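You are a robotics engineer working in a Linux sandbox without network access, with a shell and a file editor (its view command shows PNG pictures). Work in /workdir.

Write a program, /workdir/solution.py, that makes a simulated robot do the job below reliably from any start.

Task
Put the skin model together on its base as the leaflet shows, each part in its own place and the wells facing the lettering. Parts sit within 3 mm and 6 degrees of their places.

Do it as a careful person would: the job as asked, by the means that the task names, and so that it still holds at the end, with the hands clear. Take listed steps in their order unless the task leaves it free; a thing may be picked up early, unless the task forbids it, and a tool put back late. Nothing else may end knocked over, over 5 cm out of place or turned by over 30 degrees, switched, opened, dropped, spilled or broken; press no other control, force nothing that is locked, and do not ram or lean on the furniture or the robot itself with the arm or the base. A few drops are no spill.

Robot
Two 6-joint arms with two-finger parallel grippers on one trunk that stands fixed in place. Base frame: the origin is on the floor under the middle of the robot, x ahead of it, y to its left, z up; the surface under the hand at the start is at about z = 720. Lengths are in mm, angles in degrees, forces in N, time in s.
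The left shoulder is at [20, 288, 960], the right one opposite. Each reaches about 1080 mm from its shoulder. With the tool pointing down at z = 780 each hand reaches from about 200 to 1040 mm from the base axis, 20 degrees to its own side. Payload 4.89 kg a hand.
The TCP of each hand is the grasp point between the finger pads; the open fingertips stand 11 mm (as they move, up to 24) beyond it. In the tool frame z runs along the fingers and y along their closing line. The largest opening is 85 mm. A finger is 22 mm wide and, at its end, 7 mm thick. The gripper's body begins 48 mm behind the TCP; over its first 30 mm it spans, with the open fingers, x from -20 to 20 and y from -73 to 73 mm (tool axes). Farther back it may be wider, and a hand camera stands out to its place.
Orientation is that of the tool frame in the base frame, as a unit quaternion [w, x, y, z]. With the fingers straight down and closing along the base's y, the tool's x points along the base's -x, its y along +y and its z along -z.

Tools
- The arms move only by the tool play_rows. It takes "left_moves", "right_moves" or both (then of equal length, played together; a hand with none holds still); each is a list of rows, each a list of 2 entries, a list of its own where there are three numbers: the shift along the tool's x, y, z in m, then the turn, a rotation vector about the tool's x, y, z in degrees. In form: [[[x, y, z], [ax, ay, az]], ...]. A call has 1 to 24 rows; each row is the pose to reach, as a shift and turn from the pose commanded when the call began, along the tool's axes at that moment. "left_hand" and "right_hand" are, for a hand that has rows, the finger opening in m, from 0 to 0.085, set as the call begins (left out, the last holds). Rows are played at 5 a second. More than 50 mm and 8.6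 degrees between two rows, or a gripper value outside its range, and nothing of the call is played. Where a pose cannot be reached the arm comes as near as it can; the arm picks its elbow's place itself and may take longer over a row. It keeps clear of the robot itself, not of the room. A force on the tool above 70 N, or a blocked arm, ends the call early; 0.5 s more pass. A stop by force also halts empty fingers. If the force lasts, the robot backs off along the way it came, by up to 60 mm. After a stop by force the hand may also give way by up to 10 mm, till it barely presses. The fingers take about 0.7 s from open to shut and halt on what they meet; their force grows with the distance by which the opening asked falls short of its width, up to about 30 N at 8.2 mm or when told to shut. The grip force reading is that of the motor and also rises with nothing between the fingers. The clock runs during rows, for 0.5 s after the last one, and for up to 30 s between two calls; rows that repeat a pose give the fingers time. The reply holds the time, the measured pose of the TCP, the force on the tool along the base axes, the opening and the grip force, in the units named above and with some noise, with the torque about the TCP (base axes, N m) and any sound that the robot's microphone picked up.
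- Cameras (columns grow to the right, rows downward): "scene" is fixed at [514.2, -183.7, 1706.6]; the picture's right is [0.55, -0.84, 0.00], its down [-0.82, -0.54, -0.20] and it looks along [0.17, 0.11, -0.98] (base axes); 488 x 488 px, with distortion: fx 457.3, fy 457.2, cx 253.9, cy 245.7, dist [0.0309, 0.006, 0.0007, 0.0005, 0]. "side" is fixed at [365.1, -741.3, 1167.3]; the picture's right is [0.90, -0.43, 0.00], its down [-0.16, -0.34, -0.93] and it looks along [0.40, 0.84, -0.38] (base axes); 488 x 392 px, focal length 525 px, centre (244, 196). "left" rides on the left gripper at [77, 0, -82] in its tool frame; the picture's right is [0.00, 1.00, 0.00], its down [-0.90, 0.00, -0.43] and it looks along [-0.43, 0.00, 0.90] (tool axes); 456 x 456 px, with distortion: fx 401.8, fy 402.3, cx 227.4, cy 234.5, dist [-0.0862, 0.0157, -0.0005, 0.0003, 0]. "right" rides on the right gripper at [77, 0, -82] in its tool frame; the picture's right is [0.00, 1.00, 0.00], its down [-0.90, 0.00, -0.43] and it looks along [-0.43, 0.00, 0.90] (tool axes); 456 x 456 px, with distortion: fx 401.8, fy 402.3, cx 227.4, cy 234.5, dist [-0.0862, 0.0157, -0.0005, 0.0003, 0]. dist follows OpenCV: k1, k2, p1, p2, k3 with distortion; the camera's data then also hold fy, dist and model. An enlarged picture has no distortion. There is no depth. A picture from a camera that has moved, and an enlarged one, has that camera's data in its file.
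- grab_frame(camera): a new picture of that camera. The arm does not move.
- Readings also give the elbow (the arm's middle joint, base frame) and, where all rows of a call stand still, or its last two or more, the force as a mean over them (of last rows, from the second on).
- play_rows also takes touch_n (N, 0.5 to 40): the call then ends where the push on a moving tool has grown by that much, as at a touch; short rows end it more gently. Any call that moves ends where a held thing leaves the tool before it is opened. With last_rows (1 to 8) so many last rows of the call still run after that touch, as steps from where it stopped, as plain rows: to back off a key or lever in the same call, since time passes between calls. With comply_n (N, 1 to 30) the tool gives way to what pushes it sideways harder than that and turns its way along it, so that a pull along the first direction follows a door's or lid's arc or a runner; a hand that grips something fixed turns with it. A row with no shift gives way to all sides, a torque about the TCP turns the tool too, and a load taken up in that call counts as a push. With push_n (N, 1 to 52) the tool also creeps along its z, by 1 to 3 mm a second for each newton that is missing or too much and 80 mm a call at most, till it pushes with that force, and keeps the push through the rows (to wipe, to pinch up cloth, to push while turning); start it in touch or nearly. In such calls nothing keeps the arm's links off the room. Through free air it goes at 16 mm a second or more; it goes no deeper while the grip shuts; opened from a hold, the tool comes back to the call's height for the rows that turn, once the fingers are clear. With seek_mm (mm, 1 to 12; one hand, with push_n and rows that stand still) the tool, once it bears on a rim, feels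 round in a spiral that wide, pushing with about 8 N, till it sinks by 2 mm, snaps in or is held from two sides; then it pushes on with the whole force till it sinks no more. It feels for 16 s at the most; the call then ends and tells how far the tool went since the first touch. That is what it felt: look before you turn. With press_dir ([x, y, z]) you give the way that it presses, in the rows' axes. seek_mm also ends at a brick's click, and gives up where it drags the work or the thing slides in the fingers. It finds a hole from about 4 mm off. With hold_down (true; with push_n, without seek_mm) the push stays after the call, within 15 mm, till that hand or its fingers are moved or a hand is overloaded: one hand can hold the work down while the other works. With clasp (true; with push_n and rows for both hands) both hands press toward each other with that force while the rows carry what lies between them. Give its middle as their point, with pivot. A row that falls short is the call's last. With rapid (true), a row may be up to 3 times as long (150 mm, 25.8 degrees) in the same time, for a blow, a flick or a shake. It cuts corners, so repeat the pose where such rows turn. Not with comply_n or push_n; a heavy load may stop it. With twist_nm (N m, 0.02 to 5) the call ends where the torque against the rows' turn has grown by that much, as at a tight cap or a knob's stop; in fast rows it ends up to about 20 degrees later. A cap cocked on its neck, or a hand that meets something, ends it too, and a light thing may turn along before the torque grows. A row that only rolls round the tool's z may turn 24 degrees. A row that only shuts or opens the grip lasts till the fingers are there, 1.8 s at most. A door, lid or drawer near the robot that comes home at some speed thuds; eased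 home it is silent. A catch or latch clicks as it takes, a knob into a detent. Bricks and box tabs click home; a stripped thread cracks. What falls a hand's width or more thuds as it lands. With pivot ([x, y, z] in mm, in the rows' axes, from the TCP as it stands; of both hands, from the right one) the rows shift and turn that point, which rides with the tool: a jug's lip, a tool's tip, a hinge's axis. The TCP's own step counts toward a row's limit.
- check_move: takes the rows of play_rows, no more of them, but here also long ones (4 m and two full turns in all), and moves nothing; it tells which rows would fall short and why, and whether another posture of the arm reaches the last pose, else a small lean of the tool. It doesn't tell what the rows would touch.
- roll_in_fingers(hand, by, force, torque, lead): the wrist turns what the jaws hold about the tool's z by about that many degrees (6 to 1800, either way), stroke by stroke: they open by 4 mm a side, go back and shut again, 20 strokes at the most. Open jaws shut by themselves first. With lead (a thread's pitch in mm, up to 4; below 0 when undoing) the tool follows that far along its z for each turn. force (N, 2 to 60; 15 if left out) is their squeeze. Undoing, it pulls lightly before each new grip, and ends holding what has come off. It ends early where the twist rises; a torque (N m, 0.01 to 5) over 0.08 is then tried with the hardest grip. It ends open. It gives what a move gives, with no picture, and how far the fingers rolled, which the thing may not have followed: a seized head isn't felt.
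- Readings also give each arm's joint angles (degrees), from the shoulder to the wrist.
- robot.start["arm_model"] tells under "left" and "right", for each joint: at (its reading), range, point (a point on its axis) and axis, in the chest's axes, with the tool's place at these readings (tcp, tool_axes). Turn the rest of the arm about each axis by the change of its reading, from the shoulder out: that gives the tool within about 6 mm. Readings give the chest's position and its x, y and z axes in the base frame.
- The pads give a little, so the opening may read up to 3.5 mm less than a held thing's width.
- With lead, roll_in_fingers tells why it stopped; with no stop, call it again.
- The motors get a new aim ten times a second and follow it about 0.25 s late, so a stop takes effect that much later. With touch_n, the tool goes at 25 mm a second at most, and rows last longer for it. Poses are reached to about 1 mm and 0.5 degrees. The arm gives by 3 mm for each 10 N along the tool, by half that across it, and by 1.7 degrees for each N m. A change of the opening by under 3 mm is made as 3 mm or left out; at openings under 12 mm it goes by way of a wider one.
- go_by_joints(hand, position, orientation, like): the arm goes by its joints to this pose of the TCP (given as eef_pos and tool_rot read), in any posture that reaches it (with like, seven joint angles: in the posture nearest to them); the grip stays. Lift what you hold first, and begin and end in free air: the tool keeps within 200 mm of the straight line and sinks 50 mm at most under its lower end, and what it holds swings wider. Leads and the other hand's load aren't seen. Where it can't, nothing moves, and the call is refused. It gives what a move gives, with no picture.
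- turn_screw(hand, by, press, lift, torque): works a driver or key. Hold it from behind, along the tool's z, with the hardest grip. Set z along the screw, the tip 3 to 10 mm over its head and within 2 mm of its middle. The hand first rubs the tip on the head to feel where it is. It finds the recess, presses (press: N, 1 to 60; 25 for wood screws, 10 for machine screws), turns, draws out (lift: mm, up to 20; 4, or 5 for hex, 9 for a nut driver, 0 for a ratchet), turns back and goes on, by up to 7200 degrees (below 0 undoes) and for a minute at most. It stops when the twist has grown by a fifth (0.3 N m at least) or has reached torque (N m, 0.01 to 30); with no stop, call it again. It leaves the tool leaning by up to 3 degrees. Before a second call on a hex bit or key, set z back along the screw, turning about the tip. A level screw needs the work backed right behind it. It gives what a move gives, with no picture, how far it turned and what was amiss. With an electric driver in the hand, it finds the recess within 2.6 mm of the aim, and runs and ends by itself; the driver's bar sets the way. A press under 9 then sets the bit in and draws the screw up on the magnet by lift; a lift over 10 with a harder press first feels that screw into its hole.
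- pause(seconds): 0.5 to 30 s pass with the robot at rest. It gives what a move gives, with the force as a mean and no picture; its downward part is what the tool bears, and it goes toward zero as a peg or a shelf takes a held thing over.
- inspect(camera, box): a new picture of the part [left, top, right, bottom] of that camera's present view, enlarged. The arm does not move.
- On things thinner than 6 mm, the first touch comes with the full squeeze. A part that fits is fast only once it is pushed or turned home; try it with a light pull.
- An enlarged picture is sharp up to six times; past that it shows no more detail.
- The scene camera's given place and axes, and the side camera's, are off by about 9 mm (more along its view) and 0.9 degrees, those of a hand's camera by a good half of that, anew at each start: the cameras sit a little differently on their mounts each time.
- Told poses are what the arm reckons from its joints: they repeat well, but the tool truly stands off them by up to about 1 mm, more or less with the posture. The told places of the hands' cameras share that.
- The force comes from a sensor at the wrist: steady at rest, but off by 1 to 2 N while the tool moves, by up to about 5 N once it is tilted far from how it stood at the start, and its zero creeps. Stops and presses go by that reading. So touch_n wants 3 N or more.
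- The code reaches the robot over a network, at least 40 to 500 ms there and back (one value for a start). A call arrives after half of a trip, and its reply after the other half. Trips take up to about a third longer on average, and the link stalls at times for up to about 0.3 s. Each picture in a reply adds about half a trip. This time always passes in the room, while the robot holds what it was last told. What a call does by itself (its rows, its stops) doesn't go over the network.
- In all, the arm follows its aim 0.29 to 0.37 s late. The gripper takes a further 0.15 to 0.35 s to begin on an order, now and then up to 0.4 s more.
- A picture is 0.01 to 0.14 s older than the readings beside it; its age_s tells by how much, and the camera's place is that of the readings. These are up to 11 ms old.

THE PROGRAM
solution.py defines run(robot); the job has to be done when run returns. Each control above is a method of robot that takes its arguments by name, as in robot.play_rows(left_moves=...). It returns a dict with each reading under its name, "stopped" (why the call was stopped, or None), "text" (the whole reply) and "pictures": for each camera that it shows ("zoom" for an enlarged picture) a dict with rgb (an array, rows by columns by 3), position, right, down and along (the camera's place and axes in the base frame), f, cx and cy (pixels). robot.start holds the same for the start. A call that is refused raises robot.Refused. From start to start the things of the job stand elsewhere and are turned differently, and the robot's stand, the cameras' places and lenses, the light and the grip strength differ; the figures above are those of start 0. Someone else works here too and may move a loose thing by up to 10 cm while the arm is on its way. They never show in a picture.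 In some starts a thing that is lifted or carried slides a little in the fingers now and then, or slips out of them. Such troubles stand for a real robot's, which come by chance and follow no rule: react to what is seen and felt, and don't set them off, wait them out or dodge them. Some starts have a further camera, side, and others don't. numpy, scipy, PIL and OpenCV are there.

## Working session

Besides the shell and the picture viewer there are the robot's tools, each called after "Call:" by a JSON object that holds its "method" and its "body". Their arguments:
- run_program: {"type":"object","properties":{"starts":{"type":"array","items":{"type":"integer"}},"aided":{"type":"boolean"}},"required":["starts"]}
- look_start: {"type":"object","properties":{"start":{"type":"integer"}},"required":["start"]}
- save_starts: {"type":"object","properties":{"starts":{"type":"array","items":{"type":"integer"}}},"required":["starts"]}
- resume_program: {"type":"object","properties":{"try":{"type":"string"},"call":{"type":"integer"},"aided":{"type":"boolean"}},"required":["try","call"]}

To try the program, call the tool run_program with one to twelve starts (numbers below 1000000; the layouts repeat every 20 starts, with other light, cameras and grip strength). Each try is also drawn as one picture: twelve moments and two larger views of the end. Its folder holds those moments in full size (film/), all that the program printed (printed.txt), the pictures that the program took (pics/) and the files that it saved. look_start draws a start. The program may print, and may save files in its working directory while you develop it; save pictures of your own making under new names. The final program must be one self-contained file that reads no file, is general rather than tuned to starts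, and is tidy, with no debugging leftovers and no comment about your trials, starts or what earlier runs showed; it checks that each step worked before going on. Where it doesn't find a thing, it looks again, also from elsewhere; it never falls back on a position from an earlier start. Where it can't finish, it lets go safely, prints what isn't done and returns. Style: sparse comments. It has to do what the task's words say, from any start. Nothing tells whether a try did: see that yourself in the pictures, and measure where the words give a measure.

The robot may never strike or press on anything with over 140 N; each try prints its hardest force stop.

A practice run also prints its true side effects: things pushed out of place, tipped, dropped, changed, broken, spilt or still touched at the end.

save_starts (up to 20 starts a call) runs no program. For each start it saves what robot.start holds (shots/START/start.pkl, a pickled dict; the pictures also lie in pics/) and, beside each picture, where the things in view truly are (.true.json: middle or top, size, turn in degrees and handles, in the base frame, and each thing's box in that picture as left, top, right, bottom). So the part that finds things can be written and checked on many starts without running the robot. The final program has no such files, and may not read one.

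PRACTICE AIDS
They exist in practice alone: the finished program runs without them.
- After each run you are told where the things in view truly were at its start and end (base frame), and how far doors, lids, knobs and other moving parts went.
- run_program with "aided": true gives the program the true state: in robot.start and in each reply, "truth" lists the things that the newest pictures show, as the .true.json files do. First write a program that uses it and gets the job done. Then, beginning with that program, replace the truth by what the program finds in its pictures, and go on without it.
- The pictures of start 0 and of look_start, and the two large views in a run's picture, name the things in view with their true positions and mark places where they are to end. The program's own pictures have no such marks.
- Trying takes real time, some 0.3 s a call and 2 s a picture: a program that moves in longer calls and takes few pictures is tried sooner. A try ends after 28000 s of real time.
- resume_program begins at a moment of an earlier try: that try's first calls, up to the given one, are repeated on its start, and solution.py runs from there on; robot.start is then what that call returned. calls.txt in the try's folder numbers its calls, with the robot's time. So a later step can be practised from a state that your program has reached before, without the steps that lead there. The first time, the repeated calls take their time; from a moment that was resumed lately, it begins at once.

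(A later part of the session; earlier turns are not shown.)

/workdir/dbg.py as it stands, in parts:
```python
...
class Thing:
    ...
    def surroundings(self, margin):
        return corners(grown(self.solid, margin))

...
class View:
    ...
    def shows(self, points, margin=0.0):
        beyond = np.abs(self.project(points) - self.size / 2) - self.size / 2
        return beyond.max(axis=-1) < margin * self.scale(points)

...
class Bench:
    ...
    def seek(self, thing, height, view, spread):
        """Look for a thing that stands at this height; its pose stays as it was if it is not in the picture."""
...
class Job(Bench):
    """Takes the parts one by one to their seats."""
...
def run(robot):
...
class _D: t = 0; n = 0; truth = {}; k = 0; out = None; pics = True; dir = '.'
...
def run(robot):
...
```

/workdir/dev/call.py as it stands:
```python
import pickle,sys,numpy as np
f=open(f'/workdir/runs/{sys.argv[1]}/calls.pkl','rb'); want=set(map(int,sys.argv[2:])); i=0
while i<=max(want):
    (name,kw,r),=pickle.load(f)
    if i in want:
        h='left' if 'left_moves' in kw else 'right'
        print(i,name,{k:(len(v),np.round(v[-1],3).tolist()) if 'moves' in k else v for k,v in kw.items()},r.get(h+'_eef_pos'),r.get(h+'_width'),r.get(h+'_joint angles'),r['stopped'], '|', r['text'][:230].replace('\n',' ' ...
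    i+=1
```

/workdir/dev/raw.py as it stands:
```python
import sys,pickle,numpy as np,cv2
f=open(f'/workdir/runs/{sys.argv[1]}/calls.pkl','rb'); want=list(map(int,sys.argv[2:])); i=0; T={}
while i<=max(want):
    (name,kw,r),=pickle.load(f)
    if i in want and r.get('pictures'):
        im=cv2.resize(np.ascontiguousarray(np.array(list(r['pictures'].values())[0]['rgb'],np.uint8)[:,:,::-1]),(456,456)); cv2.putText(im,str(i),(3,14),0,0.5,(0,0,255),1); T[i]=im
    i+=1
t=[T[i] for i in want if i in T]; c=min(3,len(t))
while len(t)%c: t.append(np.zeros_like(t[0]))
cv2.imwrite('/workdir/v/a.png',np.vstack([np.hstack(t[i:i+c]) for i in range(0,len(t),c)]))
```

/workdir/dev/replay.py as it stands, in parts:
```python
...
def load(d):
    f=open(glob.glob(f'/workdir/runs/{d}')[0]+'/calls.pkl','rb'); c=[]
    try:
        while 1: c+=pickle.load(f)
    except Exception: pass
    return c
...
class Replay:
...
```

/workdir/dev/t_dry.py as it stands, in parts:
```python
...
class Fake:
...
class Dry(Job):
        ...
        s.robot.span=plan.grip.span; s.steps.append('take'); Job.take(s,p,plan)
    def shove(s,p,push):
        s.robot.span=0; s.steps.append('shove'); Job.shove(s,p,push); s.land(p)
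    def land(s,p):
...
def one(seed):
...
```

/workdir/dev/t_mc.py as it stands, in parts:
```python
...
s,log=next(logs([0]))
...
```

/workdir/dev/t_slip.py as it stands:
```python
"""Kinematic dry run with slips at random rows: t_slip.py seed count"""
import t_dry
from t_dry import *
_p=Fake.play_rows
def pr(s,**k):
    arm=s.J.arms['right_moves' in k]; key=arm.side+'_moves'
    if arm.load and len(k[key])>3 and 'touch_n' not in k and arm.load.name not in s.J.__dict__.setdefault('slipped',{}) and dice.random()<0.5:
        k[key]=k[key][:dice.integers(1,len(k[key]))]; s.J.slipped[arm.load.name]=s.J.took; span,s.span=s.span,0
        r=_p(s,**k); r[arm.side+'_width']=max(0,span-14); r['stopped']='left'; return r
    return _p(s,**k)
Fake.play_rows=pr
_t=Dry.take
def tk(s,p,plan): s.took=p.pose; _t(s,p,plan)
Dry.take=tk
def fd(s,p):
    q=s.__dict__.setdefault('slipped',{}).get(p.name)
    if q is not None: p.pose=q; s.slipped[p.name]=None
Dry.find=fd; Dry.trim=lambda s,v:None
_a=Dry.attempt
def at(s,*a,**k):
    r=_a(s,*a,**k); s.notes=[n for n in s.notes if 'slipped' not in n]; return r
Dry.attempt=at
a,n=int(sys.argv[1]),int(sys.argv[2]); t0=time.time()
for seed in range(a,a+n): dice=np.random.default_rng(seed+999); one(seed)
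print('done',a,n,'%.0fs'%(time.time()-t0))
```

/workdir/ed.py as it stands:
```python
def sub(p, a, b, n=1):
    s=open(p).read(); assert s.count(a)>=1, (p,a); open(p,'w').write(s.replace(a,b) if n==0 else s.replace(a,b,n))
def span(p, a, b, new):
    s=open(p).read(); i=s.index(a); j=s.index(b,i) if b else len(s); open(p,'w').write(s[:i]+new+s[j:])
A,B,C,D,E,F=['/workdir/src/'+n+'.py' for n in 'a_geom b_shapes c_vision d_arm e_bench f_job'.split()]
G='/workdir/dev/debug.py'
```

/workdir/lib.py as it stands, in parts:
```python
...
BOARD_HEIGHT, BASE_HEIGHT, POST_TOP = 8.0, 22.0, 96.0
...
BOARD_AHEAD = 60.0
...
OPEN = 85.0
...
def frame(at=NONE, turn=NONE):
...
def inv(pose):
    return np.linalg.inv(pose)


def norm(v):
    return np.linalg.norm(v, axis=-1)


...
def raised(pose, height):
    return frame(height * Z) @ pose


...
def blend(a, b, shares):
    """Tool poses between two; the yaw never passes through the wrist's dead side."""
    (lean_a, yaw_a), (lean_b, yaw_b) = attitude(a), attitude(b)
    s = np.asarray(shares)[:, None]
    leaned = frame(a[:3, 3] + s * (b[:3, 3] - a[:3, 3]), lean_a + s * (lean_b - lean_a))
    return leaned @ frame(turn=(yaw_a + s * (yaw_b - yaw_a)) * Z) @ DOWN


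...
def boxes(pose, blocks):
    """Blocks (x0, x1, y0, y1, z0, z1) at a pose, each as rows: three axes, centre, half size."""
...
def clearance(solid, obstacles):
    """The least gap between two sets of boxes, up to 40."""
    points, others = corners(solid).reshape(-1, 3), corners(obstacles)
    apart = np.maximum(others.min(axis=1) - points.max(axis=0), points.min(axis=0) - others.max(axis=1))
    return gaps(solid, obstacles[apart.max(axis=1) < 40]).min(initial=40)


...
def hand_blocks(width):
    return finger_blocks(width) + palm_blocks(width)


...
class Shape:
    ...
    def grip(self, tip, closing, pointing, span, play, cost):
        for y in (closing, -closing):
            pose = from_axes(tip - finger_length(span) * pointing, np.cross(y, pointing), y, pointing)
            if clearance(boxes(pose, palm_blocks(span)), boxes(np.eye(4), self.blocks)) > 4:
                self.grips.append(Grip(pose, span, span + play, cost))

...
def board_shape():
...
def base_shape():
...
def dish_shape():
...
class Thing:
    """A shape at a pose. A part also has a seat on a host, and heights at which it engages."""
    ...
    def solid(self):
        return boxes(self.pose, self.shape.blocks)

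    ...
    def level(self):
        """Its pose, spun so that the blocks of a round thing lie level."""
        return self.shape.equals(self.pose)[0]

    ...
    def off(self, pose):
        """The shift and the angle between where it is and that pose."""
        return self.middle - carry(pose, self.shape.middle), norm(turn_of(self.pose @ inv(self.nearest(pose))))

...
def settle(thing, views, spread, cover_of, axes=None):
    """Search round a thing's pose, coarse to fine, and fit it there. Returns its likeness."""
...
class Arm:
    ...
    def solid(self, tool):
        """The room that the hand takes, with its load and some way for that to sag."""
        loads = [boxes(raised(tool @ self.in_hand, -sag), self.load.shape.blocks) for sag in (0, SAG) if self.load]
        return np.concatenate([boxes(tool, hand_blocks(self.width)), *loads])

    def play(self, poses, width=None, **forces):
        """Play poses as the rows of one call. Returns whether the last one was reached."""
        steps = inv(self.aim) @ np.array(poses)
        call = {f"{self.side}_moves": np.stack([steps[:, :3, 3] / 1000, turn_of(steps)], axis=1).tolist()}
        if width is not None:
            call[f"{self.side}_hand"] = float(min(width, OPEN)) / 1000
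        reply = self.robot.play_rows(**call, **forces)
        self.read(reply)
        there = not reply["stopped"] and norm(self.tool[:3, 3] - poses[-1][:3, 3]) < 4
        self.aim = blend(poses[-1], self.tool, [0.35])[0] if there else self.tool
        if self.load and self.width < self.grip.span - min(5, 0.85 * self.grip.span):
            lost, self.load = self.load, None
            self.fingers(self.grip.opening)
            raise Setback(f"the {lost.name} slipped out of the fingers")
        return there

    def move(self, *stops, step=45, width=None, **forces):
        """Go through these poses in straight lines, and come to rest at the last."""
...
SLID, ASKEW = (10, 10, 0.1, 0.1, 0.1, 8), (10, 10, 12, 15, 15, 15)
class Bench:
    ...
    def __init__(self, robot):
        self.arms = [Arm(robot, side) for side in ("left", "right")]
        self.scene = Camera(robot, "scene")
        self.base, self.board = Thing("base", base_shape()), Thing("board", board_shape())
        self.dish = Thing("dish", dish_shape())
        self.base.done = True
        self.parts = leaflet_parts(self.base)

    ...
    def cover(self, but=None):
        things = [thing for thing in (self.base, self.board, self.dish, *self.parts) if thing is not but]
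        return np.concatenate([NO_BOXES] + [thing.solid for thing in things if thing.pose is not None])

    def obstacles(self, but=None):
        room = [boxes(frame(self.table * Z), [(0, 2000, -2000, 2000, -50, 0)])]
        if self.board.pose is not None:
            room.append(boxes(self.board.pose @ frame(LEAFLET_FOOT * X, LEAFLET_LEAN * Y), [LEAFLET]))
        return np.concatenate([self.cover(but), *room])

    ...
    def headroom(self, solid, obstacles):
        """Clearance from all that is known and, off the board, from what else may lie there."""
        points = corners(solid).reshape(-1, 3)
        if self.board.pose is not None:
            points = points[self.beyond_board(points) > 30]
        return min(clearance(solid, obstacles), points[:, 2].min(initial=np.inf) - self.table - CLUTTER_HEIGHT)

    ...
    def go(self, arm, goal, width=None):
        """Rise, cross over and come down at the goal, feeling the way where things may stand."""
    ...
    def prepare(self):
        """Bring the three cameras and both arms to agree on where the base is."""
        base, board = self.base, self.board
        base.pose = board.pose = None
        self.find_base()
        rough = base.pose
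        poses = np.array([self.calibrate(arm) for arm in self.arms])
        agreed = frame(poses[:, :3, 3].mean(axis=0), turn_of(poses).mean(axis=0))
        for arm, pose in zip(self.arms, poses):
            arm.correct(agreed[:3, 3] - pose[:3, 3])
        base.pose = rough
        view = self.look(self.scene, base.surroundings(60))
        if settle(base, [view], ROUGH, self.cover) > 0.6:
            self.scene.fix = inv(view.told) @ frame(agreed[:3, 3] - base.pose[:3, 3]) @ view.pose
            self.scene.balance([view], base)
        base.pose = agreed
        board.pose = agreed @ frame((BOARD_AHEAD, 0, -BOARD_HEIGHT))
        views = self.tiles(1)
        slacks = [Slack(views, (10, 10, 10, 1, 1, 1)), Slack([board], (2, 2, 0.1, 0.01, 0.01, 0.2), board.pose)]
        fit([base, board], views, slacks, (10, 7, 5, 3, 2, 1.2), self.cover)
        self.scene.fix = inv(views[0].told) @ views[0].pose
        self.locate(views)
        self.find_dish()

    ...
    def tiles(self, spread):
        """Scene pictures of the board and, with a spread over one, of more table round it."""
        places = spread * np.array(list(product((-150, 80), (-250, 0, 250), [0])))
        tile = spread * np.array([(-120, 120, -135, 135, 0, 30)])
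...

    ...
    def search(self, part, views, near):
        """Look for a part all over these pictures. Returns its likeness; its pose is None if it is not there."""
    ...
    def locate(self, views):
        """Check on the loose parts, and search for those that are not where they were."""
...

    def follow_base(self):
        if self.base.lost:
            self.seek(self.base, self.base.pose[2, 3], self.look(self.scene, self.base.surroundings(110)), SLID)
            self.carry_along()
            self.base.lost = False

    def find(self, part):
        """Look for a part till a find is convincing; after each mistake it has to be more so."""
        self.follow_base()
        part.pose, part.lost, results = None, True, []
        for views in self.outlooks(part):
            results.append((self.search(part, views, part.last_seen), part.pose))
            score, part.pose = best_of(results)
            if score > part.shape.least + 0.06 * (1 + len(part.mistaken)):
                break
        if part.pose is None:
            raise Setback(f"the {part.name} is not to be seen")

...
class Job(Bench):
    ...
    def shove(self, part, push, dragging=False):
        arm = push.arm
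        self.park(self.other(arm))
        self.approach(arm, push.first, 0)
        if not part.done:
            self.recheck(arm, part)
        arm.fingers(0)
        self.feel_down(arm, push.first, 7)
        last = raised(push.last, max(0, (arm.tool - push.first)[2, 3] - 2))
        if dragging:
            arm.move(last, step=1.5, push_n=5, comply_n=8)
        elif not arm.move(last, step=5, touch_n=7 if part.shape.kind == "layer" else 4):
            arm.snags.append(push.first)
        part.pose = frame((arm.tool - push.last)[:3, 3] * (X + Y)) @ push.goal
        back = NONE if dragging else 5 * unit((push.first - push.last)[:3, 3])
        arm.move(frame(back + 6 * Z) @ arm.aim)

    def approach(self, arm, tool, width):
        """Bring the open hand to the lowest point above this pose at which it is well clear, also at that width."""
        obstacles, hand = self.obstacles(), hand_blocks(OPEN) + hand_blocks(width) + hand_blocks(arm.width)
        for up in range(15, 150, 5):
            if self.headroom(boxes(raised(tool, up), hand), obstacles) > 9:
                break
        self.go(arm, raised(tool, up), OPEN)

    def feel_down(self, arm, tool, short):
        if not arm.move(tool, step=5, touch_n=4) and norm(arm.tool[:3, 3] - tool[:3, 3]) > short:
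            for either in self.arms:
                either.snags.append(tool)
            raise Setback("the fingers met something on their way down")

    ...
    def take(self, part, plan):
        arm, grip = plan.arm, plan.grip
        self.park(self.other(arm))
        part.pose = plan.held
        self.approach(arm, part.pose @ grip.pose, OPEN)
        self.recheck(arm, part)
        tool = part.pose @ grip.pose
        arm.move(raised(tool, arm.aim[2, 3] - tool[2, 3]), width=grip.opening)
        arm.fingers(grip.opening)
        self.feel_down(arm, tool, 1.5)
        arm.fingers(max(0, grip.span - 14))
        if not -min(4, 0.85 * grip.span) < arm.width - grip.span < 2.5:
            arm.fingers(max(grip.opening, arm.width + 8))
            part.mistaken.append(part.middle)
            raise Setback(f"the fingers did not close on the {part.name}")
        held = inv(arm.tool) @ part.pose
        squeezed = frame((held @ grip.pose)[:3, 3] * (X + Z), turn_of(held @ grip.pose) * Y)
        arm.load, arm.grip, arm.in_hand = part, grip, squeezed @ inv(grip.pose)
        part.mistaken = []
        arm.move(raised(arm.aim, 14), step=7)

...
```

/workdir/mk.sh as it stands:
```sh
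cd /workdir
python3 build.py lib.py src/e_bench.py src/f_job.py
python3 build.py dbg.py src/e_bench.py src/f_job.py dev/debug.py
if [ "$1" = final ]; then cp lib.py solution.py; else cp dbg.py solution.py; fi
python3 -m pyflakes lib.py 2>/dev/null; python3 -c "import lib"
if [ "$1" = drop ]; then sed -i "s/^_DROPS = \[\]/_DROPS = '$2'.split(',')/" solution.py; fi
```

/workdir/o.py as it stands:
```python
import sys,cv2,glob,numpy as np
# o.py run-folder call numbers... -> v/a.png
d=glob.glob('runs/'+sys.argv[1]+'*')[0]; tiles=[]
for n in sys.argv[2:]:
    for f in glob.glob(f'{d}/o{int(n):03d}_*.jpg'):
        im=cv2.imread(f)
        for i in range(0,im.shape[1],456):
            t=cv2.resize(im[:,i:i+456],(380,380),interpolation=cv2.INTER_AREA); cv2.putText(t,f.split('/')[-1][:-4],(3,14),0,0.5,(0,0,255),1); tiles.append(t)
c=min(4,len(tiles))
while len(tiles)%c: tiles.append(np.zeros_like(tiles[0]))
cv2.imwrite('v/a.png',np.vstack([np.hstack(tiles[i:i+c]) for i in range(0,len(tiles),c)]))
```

```bash
cd /workdir && python3 dev/call.py 028_start107 189 190 192 193 194 195 196; python3 dev/raw.py 028_start107 186 188 191 197 200 205; cat runs/028_start107/printed.txt | head -20
```

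```text
189 play_rows {'right_moves': (6, [[-0.03, -0.002, 0.008], [2.012, 14.153, 19.883]]), 'right_hand': 0.085} [696.4, -195.8, 850.7] 85.1 [7.6, 33.9, 0.0, 90.2, 123.7, 89.0, -52.3] None | 
190 play_rows {'right_moves': (9, [[0.001, -0.001, 0.057], [0.041, 0.014, -0.034]]), 'touch_n': 8} [696.7, -195.8, 793.8] 85.1 [7.6, 38.6, 0.0, 92.2, 130.4, 88.9, -52.4] None | 
192 play_rows {'right_moves': (2, [[-0.001, 0.0, 0.0], [0.077, 0.033, -0.033]]), 'right_hand': 0.015300000000000001} [692.6, -192.3, 796.7] 17.3 [7.8, 38.2, 0.0, 92.2, 129.5, 88.8, -52.0] None | 
193 play_rows {'right_moves': (2, [[0.0, 0.0, 0.0], [-0.0, -0.0, 0.0]]), 'right_hand': 0.015300000000000001} [693.1, -193.2, 796.4] 17.3 [7.8, 38.2, 0.0, 92.2, 129.8, 88.8, -52.0] None | 
194 play_rows {'right_moves': (1, [[-0.0, -0.0, 0.0], [0.0, -0.0, 0.0]])} [693.5, -193.6, 796.3] 16.7 [7.8, 38.3, 0.0, 92.3, 129.9, 88.8, -52.1] None | 
195 play_rows {'right_moves': (5, [[0.0, -0.005, 0.017], [0.576, -0.148, -0.156]]), 'touch_n': 4} [692.8, -192.8, 793.0] 15.7 [7.8, 38.5, 0.0, 92.2, 129.8, 88.7, -52.0] stopped in row 3 (right hand): the force on the tool changed by as much as was asked; the commanded pose now lies on the row's line, as far along as the tool got | 
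196 play_rows {'right_moves': (14, [[0.399, 0.121, -0.116], [1.679, -0.48, 59.741]])} [390.1, -480.0, 908.7] 14.8 [-33.9, -16.4, 0.0, 140.1, 124.0, 89.9, -33.8] None | 
The skin model is put together.
```

View /workdir/v/a.png

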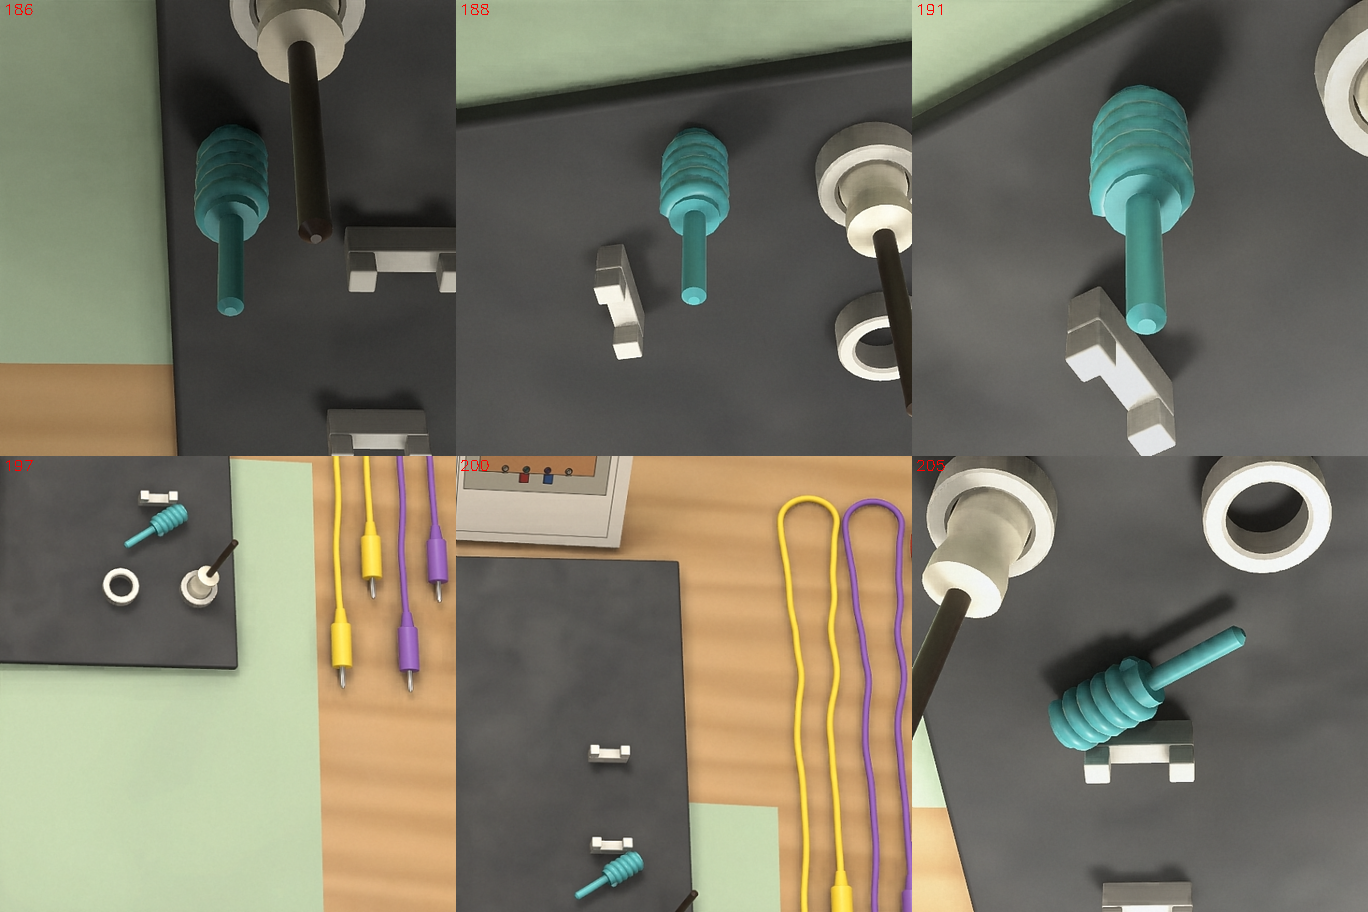

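```bash
cd /workdir && grep -l "model is no longer" runs/*/log.txt; python3 - <<'E'
import glob,re,numpy as np
for f in sorted(glob.glob('/workdir/runs/*/log.txt')):
    for l in open(f):
        m=re.search(r'  model (.*) ([\d.]+) best ([\d.]+) moved \[(.*)\]',l)
        if m and np.linalg.norm(np.array(m[4].split(),float))>2 and float(m[3])-float(m[2])>0.1: print(f.split('/')[3],l.strip())
E
ls runs | wc -l; df -h /workdir | tail -1
```

```text
runs/019_start73/log.txt
runs/019_start76/log.txt
019_start73 [254 518s]   model dermis 0.56 best 0.92 moved [-0.2 -5.3  0.1]
019_start76 [359 667s]   model dermis 0.52 best 0.90 moved [ 0.2 -9.7 -0. ]
019_start76 [393 731s]   model dermis 0.53 best 0.91 moved [ 0.2 -9.8  0. ]
019_start76 [427 793s]   model dermis 0.53 best 0.91 moved [ 0.1 -9.9 -0. ]
019_start76 [461 855s]   model dermis 0.51 best 0.90 moved [ 0.2 -9.6 -0.1]
019_start76 [540 1002s]   model dermis 0.54 best 0.87 moved [ 0.1 -9.7 -0.1]
028_start107 [353 774s]   model dermis 0.28 best 0.95 moved [ 7.5 -4.3 -0.1]
125
/dev/vda        252G  5.6G   76G   7% /
```

```bash
cd /workdir && ls dev; cat dev/replay.py 2>/dev/null | head -40
```

```text
call.py
collect.py
debug.py
raw.py
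replay.py
sol021.py
t_77.py
t_bal.py
t_band.py
t_base.py
t_cal.py
t_case.py
t_col.py
t_dish.py
t_dry.py
t_find.py
t_hist.py
t_lean.py
t_mc.py
t_plan.py
t_reach.py
t_scores.py
t_search.py
t_slip.py
t_state.py
t_track.py
t_why.py
troubles.py
util.py
"""Replay a recorded run as long as the program makes the same kinds of calls."""
import sys,pickle,resource,os,glob
sys.path.insert(0,'/workdir')
def load(d):
    f=open(glob.glob(f'/workdir/runs/{d}')[0]+'/calls.pkl','rb'); c=[]
    try:
        while 1: c+=pickle.load(f)
    except Exception: pass
    return c
class End(BaseException): pass
class Replay:
    class Refused(Exception): pass
    def __init__(s,c,stop): s.c=c; s.i=0; s.start=c[0][2]; s.stop=stop
    def __getattr__(s,name):
        def call(**kw):
            s.i+=1
            if s.i>=min(len(s.c),s.stop) or s.c[s.i][0]!=name: raise End
            return s.c[s.i][2]
        return call
if __name__=='__main__':
    import dbg
    os.makedirs('/workdir/runs/replay',exist_ok=True); dbg._D.dir='/workdir/runs/replay'; dbg._D.out=open('/workdir/runs/replay/log.txt','w')
    r=Replay(load(sys.argv[1]),int(sys.argv[2]))
    try: dbg.run(r)
    except End: pass
    print('calls',r.i,'peak MB',resource.getrusage(0).ru_maxrss//1024)
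```

```bash
cd /workdir && cat > e7.py <<'E'
from ed import *
span(F,'    def approach(self','    def feel_down','''    def approach(self, arm, tool, width, between_fingers=None):
        """Bring the open hand to the lowest point above this pose at which it has room to close to that width."""
        hand = hand_blocks(OPEN) + hand_blocks(arm.width)
        sweep = [block for opening in np.linspace(width, OPEN, 7) for block in hand_blocks(opening)]
        needs = (hand, self.obstacles()), (sweep, self.obstacles(between_fingers))
        for up in range(15, 150, 5):
            if all(self.headroom(boxes(raised(tool, up), blocks), obstacles) > 9 for blocks, obstacles in needs):
                break
        self.go(arm, raised(tool, up), OPEN)

''')
sub(F,'self.approach(arm, part.pose @ grip.pose, OPEN)','self.approach(arm, part.pose @ grip.pose, grip.opening, part)')
sub(F,'''        arm.move(frame(back + 6 * Z) @ arm.aim)
''','''        arm.move(frame(back + 6 * Z) @ arm.aim, frame(back + 60 * Z) @ arm.aim)
''')
sub(D,'poses[-1][:3, 3]) < 4','poses[-1][:3, 3]) < 7')
sub(E,'''        views = self.tiles(1)
        self.locate(views)
        yield views''','''        views = self.tiles(1)
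        self.follow_board(views)
        self.locate(views)
        yield views''')
sub(E,'''    def follow_base(self):''','''    def follow_board(self, views):
        """The board slides easily, and the base with it."""
        board = copy(self.board)
        score = settle(board, views, SLID, lambda thing: self.cover(self.board))
        shift, turn = board.off(self.board.pose)
        if score > board.shape.least and (norm(shift) > 3 or turn > 0.7):
            self.board.pose, self.base.lost = board.pose, True
        self.follow_base()

    def follow_base(self):''')
sub(E,'''        self.follow_base()
        part.pose, part.lost, results = None, True, []''','''        part.pose, part.lost, results = None, True, []''')
E
PYTHONPATH=. python3 e7.py && sh mk.sh && timeout 550 python3 dev/replay.py 028_start107 204; grep -a "follow\|seek" runs/replay/log.txt; tail -3 runs/replay/log.txt
```

```text
Not in place: sweat gland, nerve ending, left hair, right hair, epidermis.
calls 203 peak MB 474
[3 7s]   seek base 0.87 at [714.8  33.6 745.5] moved [8.8 1.6 6.5] z-axis [-0.7  0.1] y-axis [-0.2 -0.1] 
[3 7s]   seek base 0.87 at [714.9  33.6 745.5] moved [-7.1  1.6  6.5] z-axis [-0.6  0.1] y-axis [-0.2 -0.1] 
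[3 7s]   seek base 0.87 at [715.   33.7 745.2] moved [9.  1.7 6.2] z-axis [-0.6  0. ] y-axis [-0.2 -0. ] 
[39 104s]   seek dish 0.91 at [699.8 475.2 741.2] moved [ 9.8 -4.8 -0. ] z-axis [-0.1  0. ] y-axis [ 0.3 -0. ] 
[39 104s]   seek dish 0.91 at [699.8 475.2 741.2] moved [ 9.8 -4.8 -0. ] z-axis [-0.1  0. ] y-axis [-89.7  -0.1] 
[39 104s]   seek dish 0.91 at [699.7 475.2 741.3] moved [-6.3 -4.8  0.1] z-axis [-0.1 -0. ] y-axis [0.3 0. ] 
[96 208s]   follow_board board 0.97 at [765.3  40.2 725.2] moved [-0. -0.  0.] z-axis [ 0. -0.] y-axis [0.1 0. ] 
[202 421s]   follow_board board 0.99 at [772.7  36.6 725.2] moved [ 7.4 -3.6 -0. ] z-axis [-0.  0.] y-axis [-1.6 -0. ] 
[195 417s]    play right [692.8, -192.8, 793.0] F [-3.2, 1.2, -0.4] w 15.7 stopped in row 3 (right hand): the force on the tool changed by as muc
[195 417s] SETBACK the fingers met something on their way down
[202 421s]   follow_board board 0.99 at [772.7  36.6 725.2] moved [ 7.4 -3.6 -0. ] z-axis [-0.  0.] y-axis [-1.6 -0. ] 
```

```bash
cd /workdir && cat > dev/t_fb.py <<'E'
from replay import *
import dbg
from dbg import *
dbg._D.dir='/workdir/runs/replay'; dbg._D.out=open('/workdir/runs/replay/log.txt','w')
_fb=Job.follow_board
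def fb(s,views):
    v=max(views,key=lambda v:v.shows(s.base.surroundings(0).reshape(-1,3)).sum()); was=s.base.pose
    s.seek(s.base,was[2,3],v,SLID); s.base.pose=was; _fb(s,views)
Job.follow_board=fb
try: dbg.run(Replay(load(sys.argv[1]),int(sys.argv[2])))
except End: pass
E
cd dev; timeout 550 python3 t_fb.py 028_start107 204; grep -a "follow\|seek base" ../runs/replay/log.txt | tail -8; cd ..; python3 o.py replay 202
```

```text
Not in place: sweat gland, nerve ending, left hair, right hair, epidermis.
[96 208s]   seek base 0.41 at [622.6  70.9 740.2] moved [ -3.4 -25.1   0. ] z-axis [-0.2 -0.1] y-axis [0.1 0.1] 
[96 208s]   seek base 0.40 at [626.   42.6 740.2] moved [-0.  -5.4  0. ] z-axis [-0. -0.] y-axis [3.5 0. ] 
[96 208s]   seek base 0.35 at [676.5  27.  740.2] moved [18.5 11.  -0. ] z-axis [0. 0.] y-axis [-28.1   0. ] 
[96 208s]   follow_board board 0.97 at [765.3  40.2 725.2] moved [-0. -0.  0.] z-axis [ 0. -0.] y-axis [0.1 0. ] 
[202 421s]   seek base 0.47 at [693.3  34.5 740.1] moved [35.3  2.5 -0.1] z-axis [-0.2 -0. ] y-axis [-1.5  0. ] 
[202 421s]   seek base 0.39 at [650.3  33.5 740.3] moved [-7.7  1.5  0.1] z-axis [-0.2 -0. ] y-axis [-1.2  0. ] 
[202 421s]   seek base 0.30 at [630.4  45.9 740.3] moved [-27.6  -2.1   0.1] z-axis [ 0.  -0.1] y-axis [17.2  0. ] 
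[202 421s]   follow_board board 0.99 at [772.7  36.6 725.2] moved [ 7.4 -3.6 -0. ] z-axis [-0.  0.] y-axis [-1.6 -0. ] 
```

View /workdir/runs/replay/o202_seek.jpg

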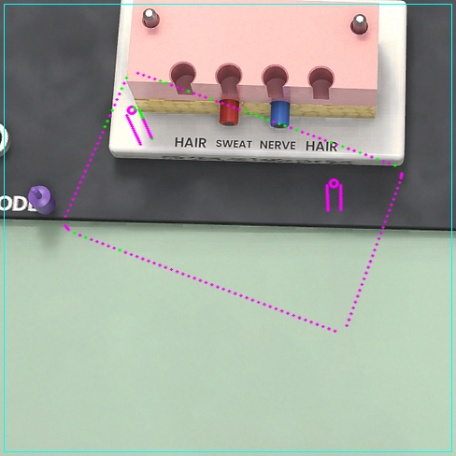

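```bash
cd /workdir && cat > e7.py <<'E'
from ed import *
sub(E,'''            self.board.pose, self.base.lost = board.pose, True
''','''            self.board.pose, self.base.pose, self.base.lost = board.pose, board.pose @ inv(board.seat), True
''')
sub(E,'''        self.base, self.board = Thing("base", base_shape()), Thing("board", board_shape())
        self.dish = Thing("dish", dish_shape())
''','''        self.base, self.dish = Thing("base", base_shape()), Thing("dish", dish_shape())
        self.board = Thing("board", board_shape(), self.base, frame((BOARD_AHEAD, 0, -BOARD_HEIGHT)))
''')
sub(E,'''        board.pose = agreed @ frame((BOARD_AHEAD, 0, -BOARD_HEIGHT))
''','''        board.pose = board.goal
''')
E
PYTHONPATH=. python3 e7.py && sh mk.sh && cd dev && (timeout 560 python3 t_dry.py 0 40 & timeout 560 python3 t_slip.py 40 30; wait)
```

```text
done 0 40 23 354s
done 40 30 438s
```

```bash
cd /workdir/dev && cat > t_audit.py <<'E'
"""Dry run that checks every row and finger sweep for overlap: t_audit.py seed count"""
import t_dry
from t_dry import *
_p=Fake.play_rows
def pr(s,**k):
    J=s.J; arm=J.arms['right_moves' in k]; rows=np.array(k[arm.side+'_moves'])
    P=[arm.aim,*(arm.aim@frame(rows[:,0]*1000,rows[:,1]))]; w0=arm.width
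    r=_p(s,**k); w1=r[arm.side+'_width']
    names=[]; f=sys._getframe(1)
    while f: names.append(f.f_code.co_name); f=f.f_back
    names=[n for n in names if n in('go','fingers','feel_down','take','shove','release','insert','put_down','confirm','examine','park','approach','watchers')]
    things=[t for t in (J.base,J.board,J.dish,*J.parts) if t is not J.__dict__.get('cur') or 'go' in names and t is not arm.load]
    other=J.other(arm); solids=[(t.name,boxes(t.level(),t.shape.blocks)) for t in things]+[('other',other.solid(other.tool))]
    allb=np.concatenate([b for _,b in solids]); t=0
    for a,b in zip(P,P[1:]+[P[-1]]*3):
        n=max(2,int(norm((b-a)[:3,3])/12)+1,4*(abs(w1-w0)>t*120))
        for q in blend(a,b,np.arange(1,n+1)/n):
            t+=0.2/n; w=w0+np.clip(w1-w0,-120*t,120*t)
            hb=boxes(q,hand_blocks(w))
            if clearance(hb,allb)<0:
                for nm,b_ in solids:
                    c=clearance(hb,b_)
                    if c<0: key=(names[0],names[-1],J.cur.name,nm); hits[key]=min(hits.get(key,0),round(c,1))
    if abs(w1-w0)>120*t:
        for w in np.linspace(w0,w1,9):
            for nm,b_ in solids:
                c=clearance(boxes(P[-1],hand_blocks(w)),b_)
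                if c<0: key=('sweep',names[-1],J.cur.name,nm); hits[key]=min(hits.get(key,0),round(c,1))
    return r
Fake.play_rows=pr
_a=Dry.advance
def ad(s,p): s.cur=p; _a(s,p)
Dry.advance=ad
a,n=int(sys.argv[1]),int(sys.argv[2]); t0=time.time()
for seed in range(a,a+n):
    hits={}; one(seed)
    if hits: print(seed,{k:float(v) for k,v in hits.items()},flush=True)
print('done',a,n,'%.0fs'%(time.time()-t0))
E
(timeout 570 python3 t_audit.py 0 36 & timeout 570 python3 t_audit.py 100 30; wait) 2>&1 | cut -c1-260 | tail -30
```

```text
TypeError: Dry.shove() got an unexpected keyword argument 'dragging'
8 {('insert', 'insert', 'artery', 'fat layer'): -5.7, ('fingers', 'insert', 'artery', 'fat layer'): -5.6, ('release', 'insert', 'artery', 'fat layer'): -3.6, ('insert', 'insert', 'vein', 'fat layer'): -5.7, ('fingers', 'insert', 'vein', 'fat layer'): -5.6, ('r
9 {('insert', 'insert', 'artery', 'fat layer'): -5.7, ('fingers', 'insert', 'artery', 'fat layer'): -5.6, ('release', 'insert', 'artery', 'fat layer'): -3.6, ('insert', 'insert', 'vein', 'fat layer'): -5.7, ('fingers', 'insert', 'vein', 'fat layer'): -5.6, ('r
10 {('insert', 'insert', 'artery', 'fat layer'): -5.7, ('fingers', 'insert', 'artery', 'fat layer'): -5.6, ('release', 'insert', 'artery', 'fat layer'): -3.6, ('insert', 'insert', 'vein', 'fat layer'): -5.7, ('fingers', 'insert', 'vein', 'fat layer'): -5.6, ('
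11 {('insert', 'insert', 'artery', 'fat layer'): -5.7, ('fingers', 'insert', 'artery', 'fat layer'): -5.6, ('release', 'insert', 'artery', 'fat layer'): -3.6, ('insert', 'insert', 'vein', 'fat layer'): -5.7, ('fingers', 'insert', 'vein', 'fat layer'): -5.6, ('
12 {('insert', 'insert', 'artery', 'fat layer'): -5.7, ('fingers', 'insert', 'artery', 'fat layer'): -5.6, ('release', 'insert', 'artery', 'fat layer'): -3.6, ('insert', 'insert', 'vein', 'fat layer'): -5.7, ('fingers', 'insert', 'vein', 'fat layer'): -5.6, ('
13 {('insert', 'insert', 'artery', 'fat layer'): -5.7, ('fingers', 'insert', 'artery', 'fat layer'): -5.6, ('release', 'insert', 'artery', 'fat layer'): -3.6, ('insert', 'insert', 'vein', 'fat layer'): -5.7, ('fingers', 'insert', 'vein', 'fat layer'): -5.6, ('
14 {('insert', 'insert', 'artery', 'fat layer'): -5.7, ('fingers', 'insert', 'artery', 'fat layer'): -5.6, ('release', 'insert', 'artery', 'fat layer'): -3.6, ('insert', 'insert', 'vein', 'fat layer'): -5.7, ('fingers', 'insert', 'vein', 'fat layer'): -5.6, ('
15 {('insert', 'insert', 'artery', 'fat layer'): -5.7, ('fingers', 'insert', 'artery', 'fat layer'): -5.6, ('release', 'insert', 'artery', 'fat layer'): -3.6, ('insert', 'insert', 'vein', 'fat layer'): -5.7, ('fingers', 'insert', 'vein', 'fat layer'): -5.6, ('
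16 {('insert', 'insert', 'artery', 'fat layer'): -5.7, ('fingers', 'insert', 'artery', 'fat layer'): -5.6, ('release', 'insert', 'artery', 'fat layer'): -3.6, ('insert', 'insert', 'vein', 'fat layer'): -5.7, ('fingers', 'insert', 'vein', 'fat layer'): -5.6, ('
17 {('insert', 'insert', 'artery', 'fat layer'): -5.7, ('fingers', 'insert', 'artery', 'fat layer'): -5.6, ('release', 'insert', 'artery', 'fat layer'): -3.6, ('insert', 'insert', 'vein', 'fat layer'): -5.7, ('fingers', 'insert', 'vein', 'fat layer'): -5.6, ('
18 {('insert', 'insert', 'artery', 'fat layer'): -5.7, ('fingers', 'insert', 'artery', 'fat layer'): -5.6, ('release', 'insert', 'artery', 'fat layer'): -3.6, ('insert', 'insert', 'vein', 'fat layer'): -5.7, ('fingers', 'insert', 'vein', 'fat layer'): -5.6, ('
19 {('insert', 'insert', 'artery', 'fat layer'): -5.7, ('fingers', 'insert', 'artery', 'fat layer'): -5.6, ('release', 'insert', 'artery', 'fat layer'): -3.6, ('insert', 'insert', 'vein', 'fat layer'): -5.7, ('fingers', 'insert', 'vein', 'fat layer'): -5.6, ('
20 {('insert', 'insert', 'artery', 'fat layer'): -5.7, ('fingers', 'insert', 'artery', 'fat layer'): -5.6, ('release', 'insert', 'artery', 'fat layer'): -3.6, ('insert', 'insert', 'vein', 'fat layer'): -5.7, ('fingers', 'insert', 'vein', 'fat layer'): -5.6, ('
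21 {('insert', 'insert', 'artery', 'fat layer'): -5.7, ('fingers', 'insert', 'artery', 'fat layer'): -5.6, ('release', 'insert', 'artery', 'fat layer'): -3.6, ('insert', 'insert', 'vein', 'fat layer'): -5.7, ('fingers', 'insert', 'vein', 'fat layer'): -5.6, ('
22 {('insert', 'insert', 'artery', 'fat layer'): -5.7, ('fingers', 'insert', 'artery', 'fat layer'): -5.6, ('release', 'insert', 'artery', 'fat layer'): -3.6, ('insert', 'insert', 'vein', 'fat layer'): -5.7, ('fingers', 'insert', 'vein', 'fat layer'): -5.6, ('
23 {('insert', 'insert', 'artery', 'fat layer'): -5.7, ('fingers', 'insert', 'artery', 'fat layer'): -5.6, ('release', 'insert', 'artery', 'fat layer'): -3.6, ('insert', 'insert', 'vein', 'fat layer'): -5.7, ('fingers', 'insert', 'vein', 'fat layer'): -5.6, ('
24 {('insert', 'insert', 'artery', 'fat layer'): -5.7, ('fingers', 'insert', 'artery', 'fat layer'): -5.6, ('release', 'insert', 'artery', 'fat layer'): -3.6, ('insert', 'insert', 'vein', 'fat layer'): -5.7, ('fingers', 'insert', 'vein', 'fat layer'): -5.6, ('
25 {('insert', 'insert', 'artery', 'fat layer'): -5.1, ('fingers', 'insert', 'artery', 'fat layer'): -5.0, ('release', 'insert', 'artery', 'fat layer'): -3.0, ('insert', 'insert', 'vein', 'fat layer'): -5.1, ('fingers', 'insert', 'vein', 'fat layer'): -5.0, ('
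26 {('insert', 'insert', 'artery', 'fat layer'): -5.7, ('fingers', 'insert', 'artery', 'fat layer'): -5.6, ('release', 'insert', 'artery', 'fat layer'): -3.6, ('insert', 'insert', 'vein', 'fat layer'): -5.7, ('fingers', 'insert', 'vein', 'fat layer'): -5.6, ('
27 {('insert', 'insert', 'artery', 'fat layer'): -5.7, ('fingers', 'insert', 'artery', 'fat layer'): -5.6, ('release', 'insert', 'artery', 'fat layer'): -3.6, ('insert', 'insert', 'vein', 'fat layer'): -5.7, ('fingers', 'insert', 'vein', 'fat layer'): -5.6, ('
28 {('insert', 'insert', 'artery', 'fat layer'): -5.7, ('fingers', 'insert', 'artery', 'fat layer'): -5.6, ('release', 'insert', 'artery', 'fat layer'): -3.6, ('insert', 'insert', 'vein', 'fat layer'): -5.7, ('fingers', 'insert', 'vein', 'fat layer'): -5.6, ('
29 {('insert', 'insert', 'artery', 'fat layer'): -5.7, ('fingers', 'insert', 'artery', 'fat layer'): -5.6, ('release', 'insert', 'artery', 'fat layer'): -3.6, ('insert', 'insert', 'vein', 'fat layer'): -5.7, ('fingers', 'insert', 'vein', 'fat layer'): -5.6, ('
30 {('insert', 'insert', 'artery', 'fat layer'): -5.7, ('fingers', 'insert', 'artery', 'fat layer'): -5.6, ('release', 'insert', 'artery', 'fat layer'): -3.6, ('insert', 'insert', 'vein', 'fat layer'): -5.7, ('fingers', 'insert', 'vein', 'fat layer'): -5.6, ('
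31 {('insert', 'insert', 'artery', 'fat layer'): -5.7, ('fingers', 'insert', 'artery', 'fat layer'): -5.6, ('release', 'insert', 'artery', 'fat layer'): -3.6, ('insert', 'insert', 'vein', 'fat layer'): -5.7, ('fingers', 'insert', 'vein', 'fat layer'): -5.6, ('
32 {('insert', 'insert', 'artery', 'fat layer'): -5.7, ('fingers', 'insert', 'artery', 'fat layer'): -5.6, ('release', 'insert', 'artery', 'fat layer'): -3.6, ('insert', 'insert', 'vein', 'fat layer'): -5.7, ('fingers', 'insert', 'vein', 'fat layer'): -5.6, ('
33 {('insert', 'insert', 'artery', 'fat layer'): -5.7, ('fingers', 'insert', 'artery', 'fat layer'): -5.6, ('release', 'insert', 'artery', 'fat layer'): -3.6, ('insert', 'insert', 'vein', 'fat layer'): -5.7, ('fingers', 'insert', 'vein', 'fat layer'): -5.6, ('
34 {('insert', 'insert', 'artery', 'fat layer'): -5.7, ('fingers', 'insert', 'artery', 'fat layer'): -5.6, ('release', 'insert', 'artery', 'fat layer'): -3.6, ('insert', 'insert', 'vein', 'fat layer'): -5.7, ('fingers', 'insert', 'vein', 'fat layer'): -5.6, ('
35 {('insert', 'insert', 'artery', 'fat layer'): -5.7, ('fingers', 'insert', 'artery', 'fat layer'): -5.6, ('release', 'insert', 'artery', 'fat layer'): -3.6, ('insert', 'insert', 'vein', 'fat layer'): -5.7, ('fingers', 'insert', 'vein', 'fat layer'): -5.6, ('
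done 0 36 352s
```

```bash
cd /workdir/dev && sed -i 's/def shove(s,p,push):/def shove(s,p,push,dragging=False):/; s/Job.shove(s,p,push);/Job.shove(s,p,push,dragging);/' t_dry.py && sed -i "s/    if hits: print(seed,{k:float(v) for k,v in hits.items()},flush=True)/    hits={'\/'.join(k):float(v) for k,v in hits.items() if not(k[1]=='insert' and k[2] in('artery','vein') and k[3]=='fat layer')}\n    if hits: print(seed,hits,flush=True)/" t_audit.py && (timeout 570 python3 t_audit.py 0 45 > a1.txt 2>&1 & timeout 570 python3 t_audit.py 100 36 > a2.txt 2>&1; wait); wc -l a1.txt a2.txt; cat a1.txt a2.txt | cut -c1-200 | head -14
```

```text
  46 a1.txt
  37 a2.txt
  83 total
0 {'fingers/insert/sweat gland/dermis': -0.1, 'fingers/insert/nerve ending/dermis': -0.1}
1 {'fingers/insert/sweat gland/dermis': -0.1, 'insert/insert/nerve ending/dermis': 0.0, 'fingers/insert/nerve ending/dermis': -0.1}
2 {'fingers/insert/sweat gland/dermis': -0.1, 'fingers/insert/nerve ending/dermis': -0.1}
3 {'insert/insert/sweat gland/dermis': 0.0, 'fingers/insert/sweat gland/dermis': -0.1, 'fingers/insert/nerve ending/dermis': -0.1}
4 {'fingers/insert/sweat gland/dermis': -0.1, 'fingers/insert/nerve ending/dermis': -0.1}
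5 {'fingers/insert/sweat gland/dermis': -0.1, 'fingers/insert/nerve ending/dermis': -0.1}
6 {'insert/insert/sweat gland/dermis': 0.0, 'fingers/insert/sweat gland/dermis': -0.1, 'insert/insert/nerve ending/dermis': 0.0, 'fingers/insert/nerve ending/dermis': -0.1}
7 {'fingers/insert/sweat gland/dermis': -0.1, 'insert/insert/nerve ending/dermis': 0.0, 'fingers/insert/nerve ending/dermis': -0.1}
8 {'insert/insert/sweat gland/dermis': 0.0, 'fingers/insert/sweat gland/dermis': -0.1, 'fingers/insert/nerve ending/dermis': -0.1}
9 {'fingers/insert/sweat gland/dermis': -0.1, 'fingers/insert/nerve ending/dermis': -0.1}
10 {'fingers/insert/sweat gland/dermis': -0.1, 'fingers/insert/nerve ending/dermis': -0.1}
11 {'insert/insert/sweat gland/dermis': 0.0, 'fingers/insert/sweat gland/dermis': -0.1, 'fingers/insert/nerve ending/dermis': -0.1}
12 {'fingers/insert/sweat gland/dermis': -0.1, 'fingers/insert/nerve ending/dermis': -0.1}
13 {'fingers/insert/sweat gland/dermis': -0.1, 'fingers/insert/nerve ending/dermis': -0.1}
```

```bash
cd /workdir/dev && cat a1.txt a2.txt | python3 -c "
import sys
for l in sys.stdin:
    s,_,r=l.partition(' ')
    if r.startswith('{'):
        d={k:v for k,v in eval(r).items() if v<-0.5}
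        if d: print(s,str(d)[:230])
    else: print(l[:200].strip())
" | head -24
```

```text
26 {'insert/insert/nerve ending/dermis': -1.0, 'fingers/insert/nerve ending/dermis': -1.1}
done 0 45 453s
110 {'insert/insert/vein/base': -1.2, 'fingers/insert/vein/base': -1.2}
117 {'insert/insert/vein/base': -1.7, 'fingers/insert/vein/base': -1.7}
133 {'insert/insert/vein/base': -1.7, 'fingers/insert/vein/base': -1.7}
done 100 36 404s
```

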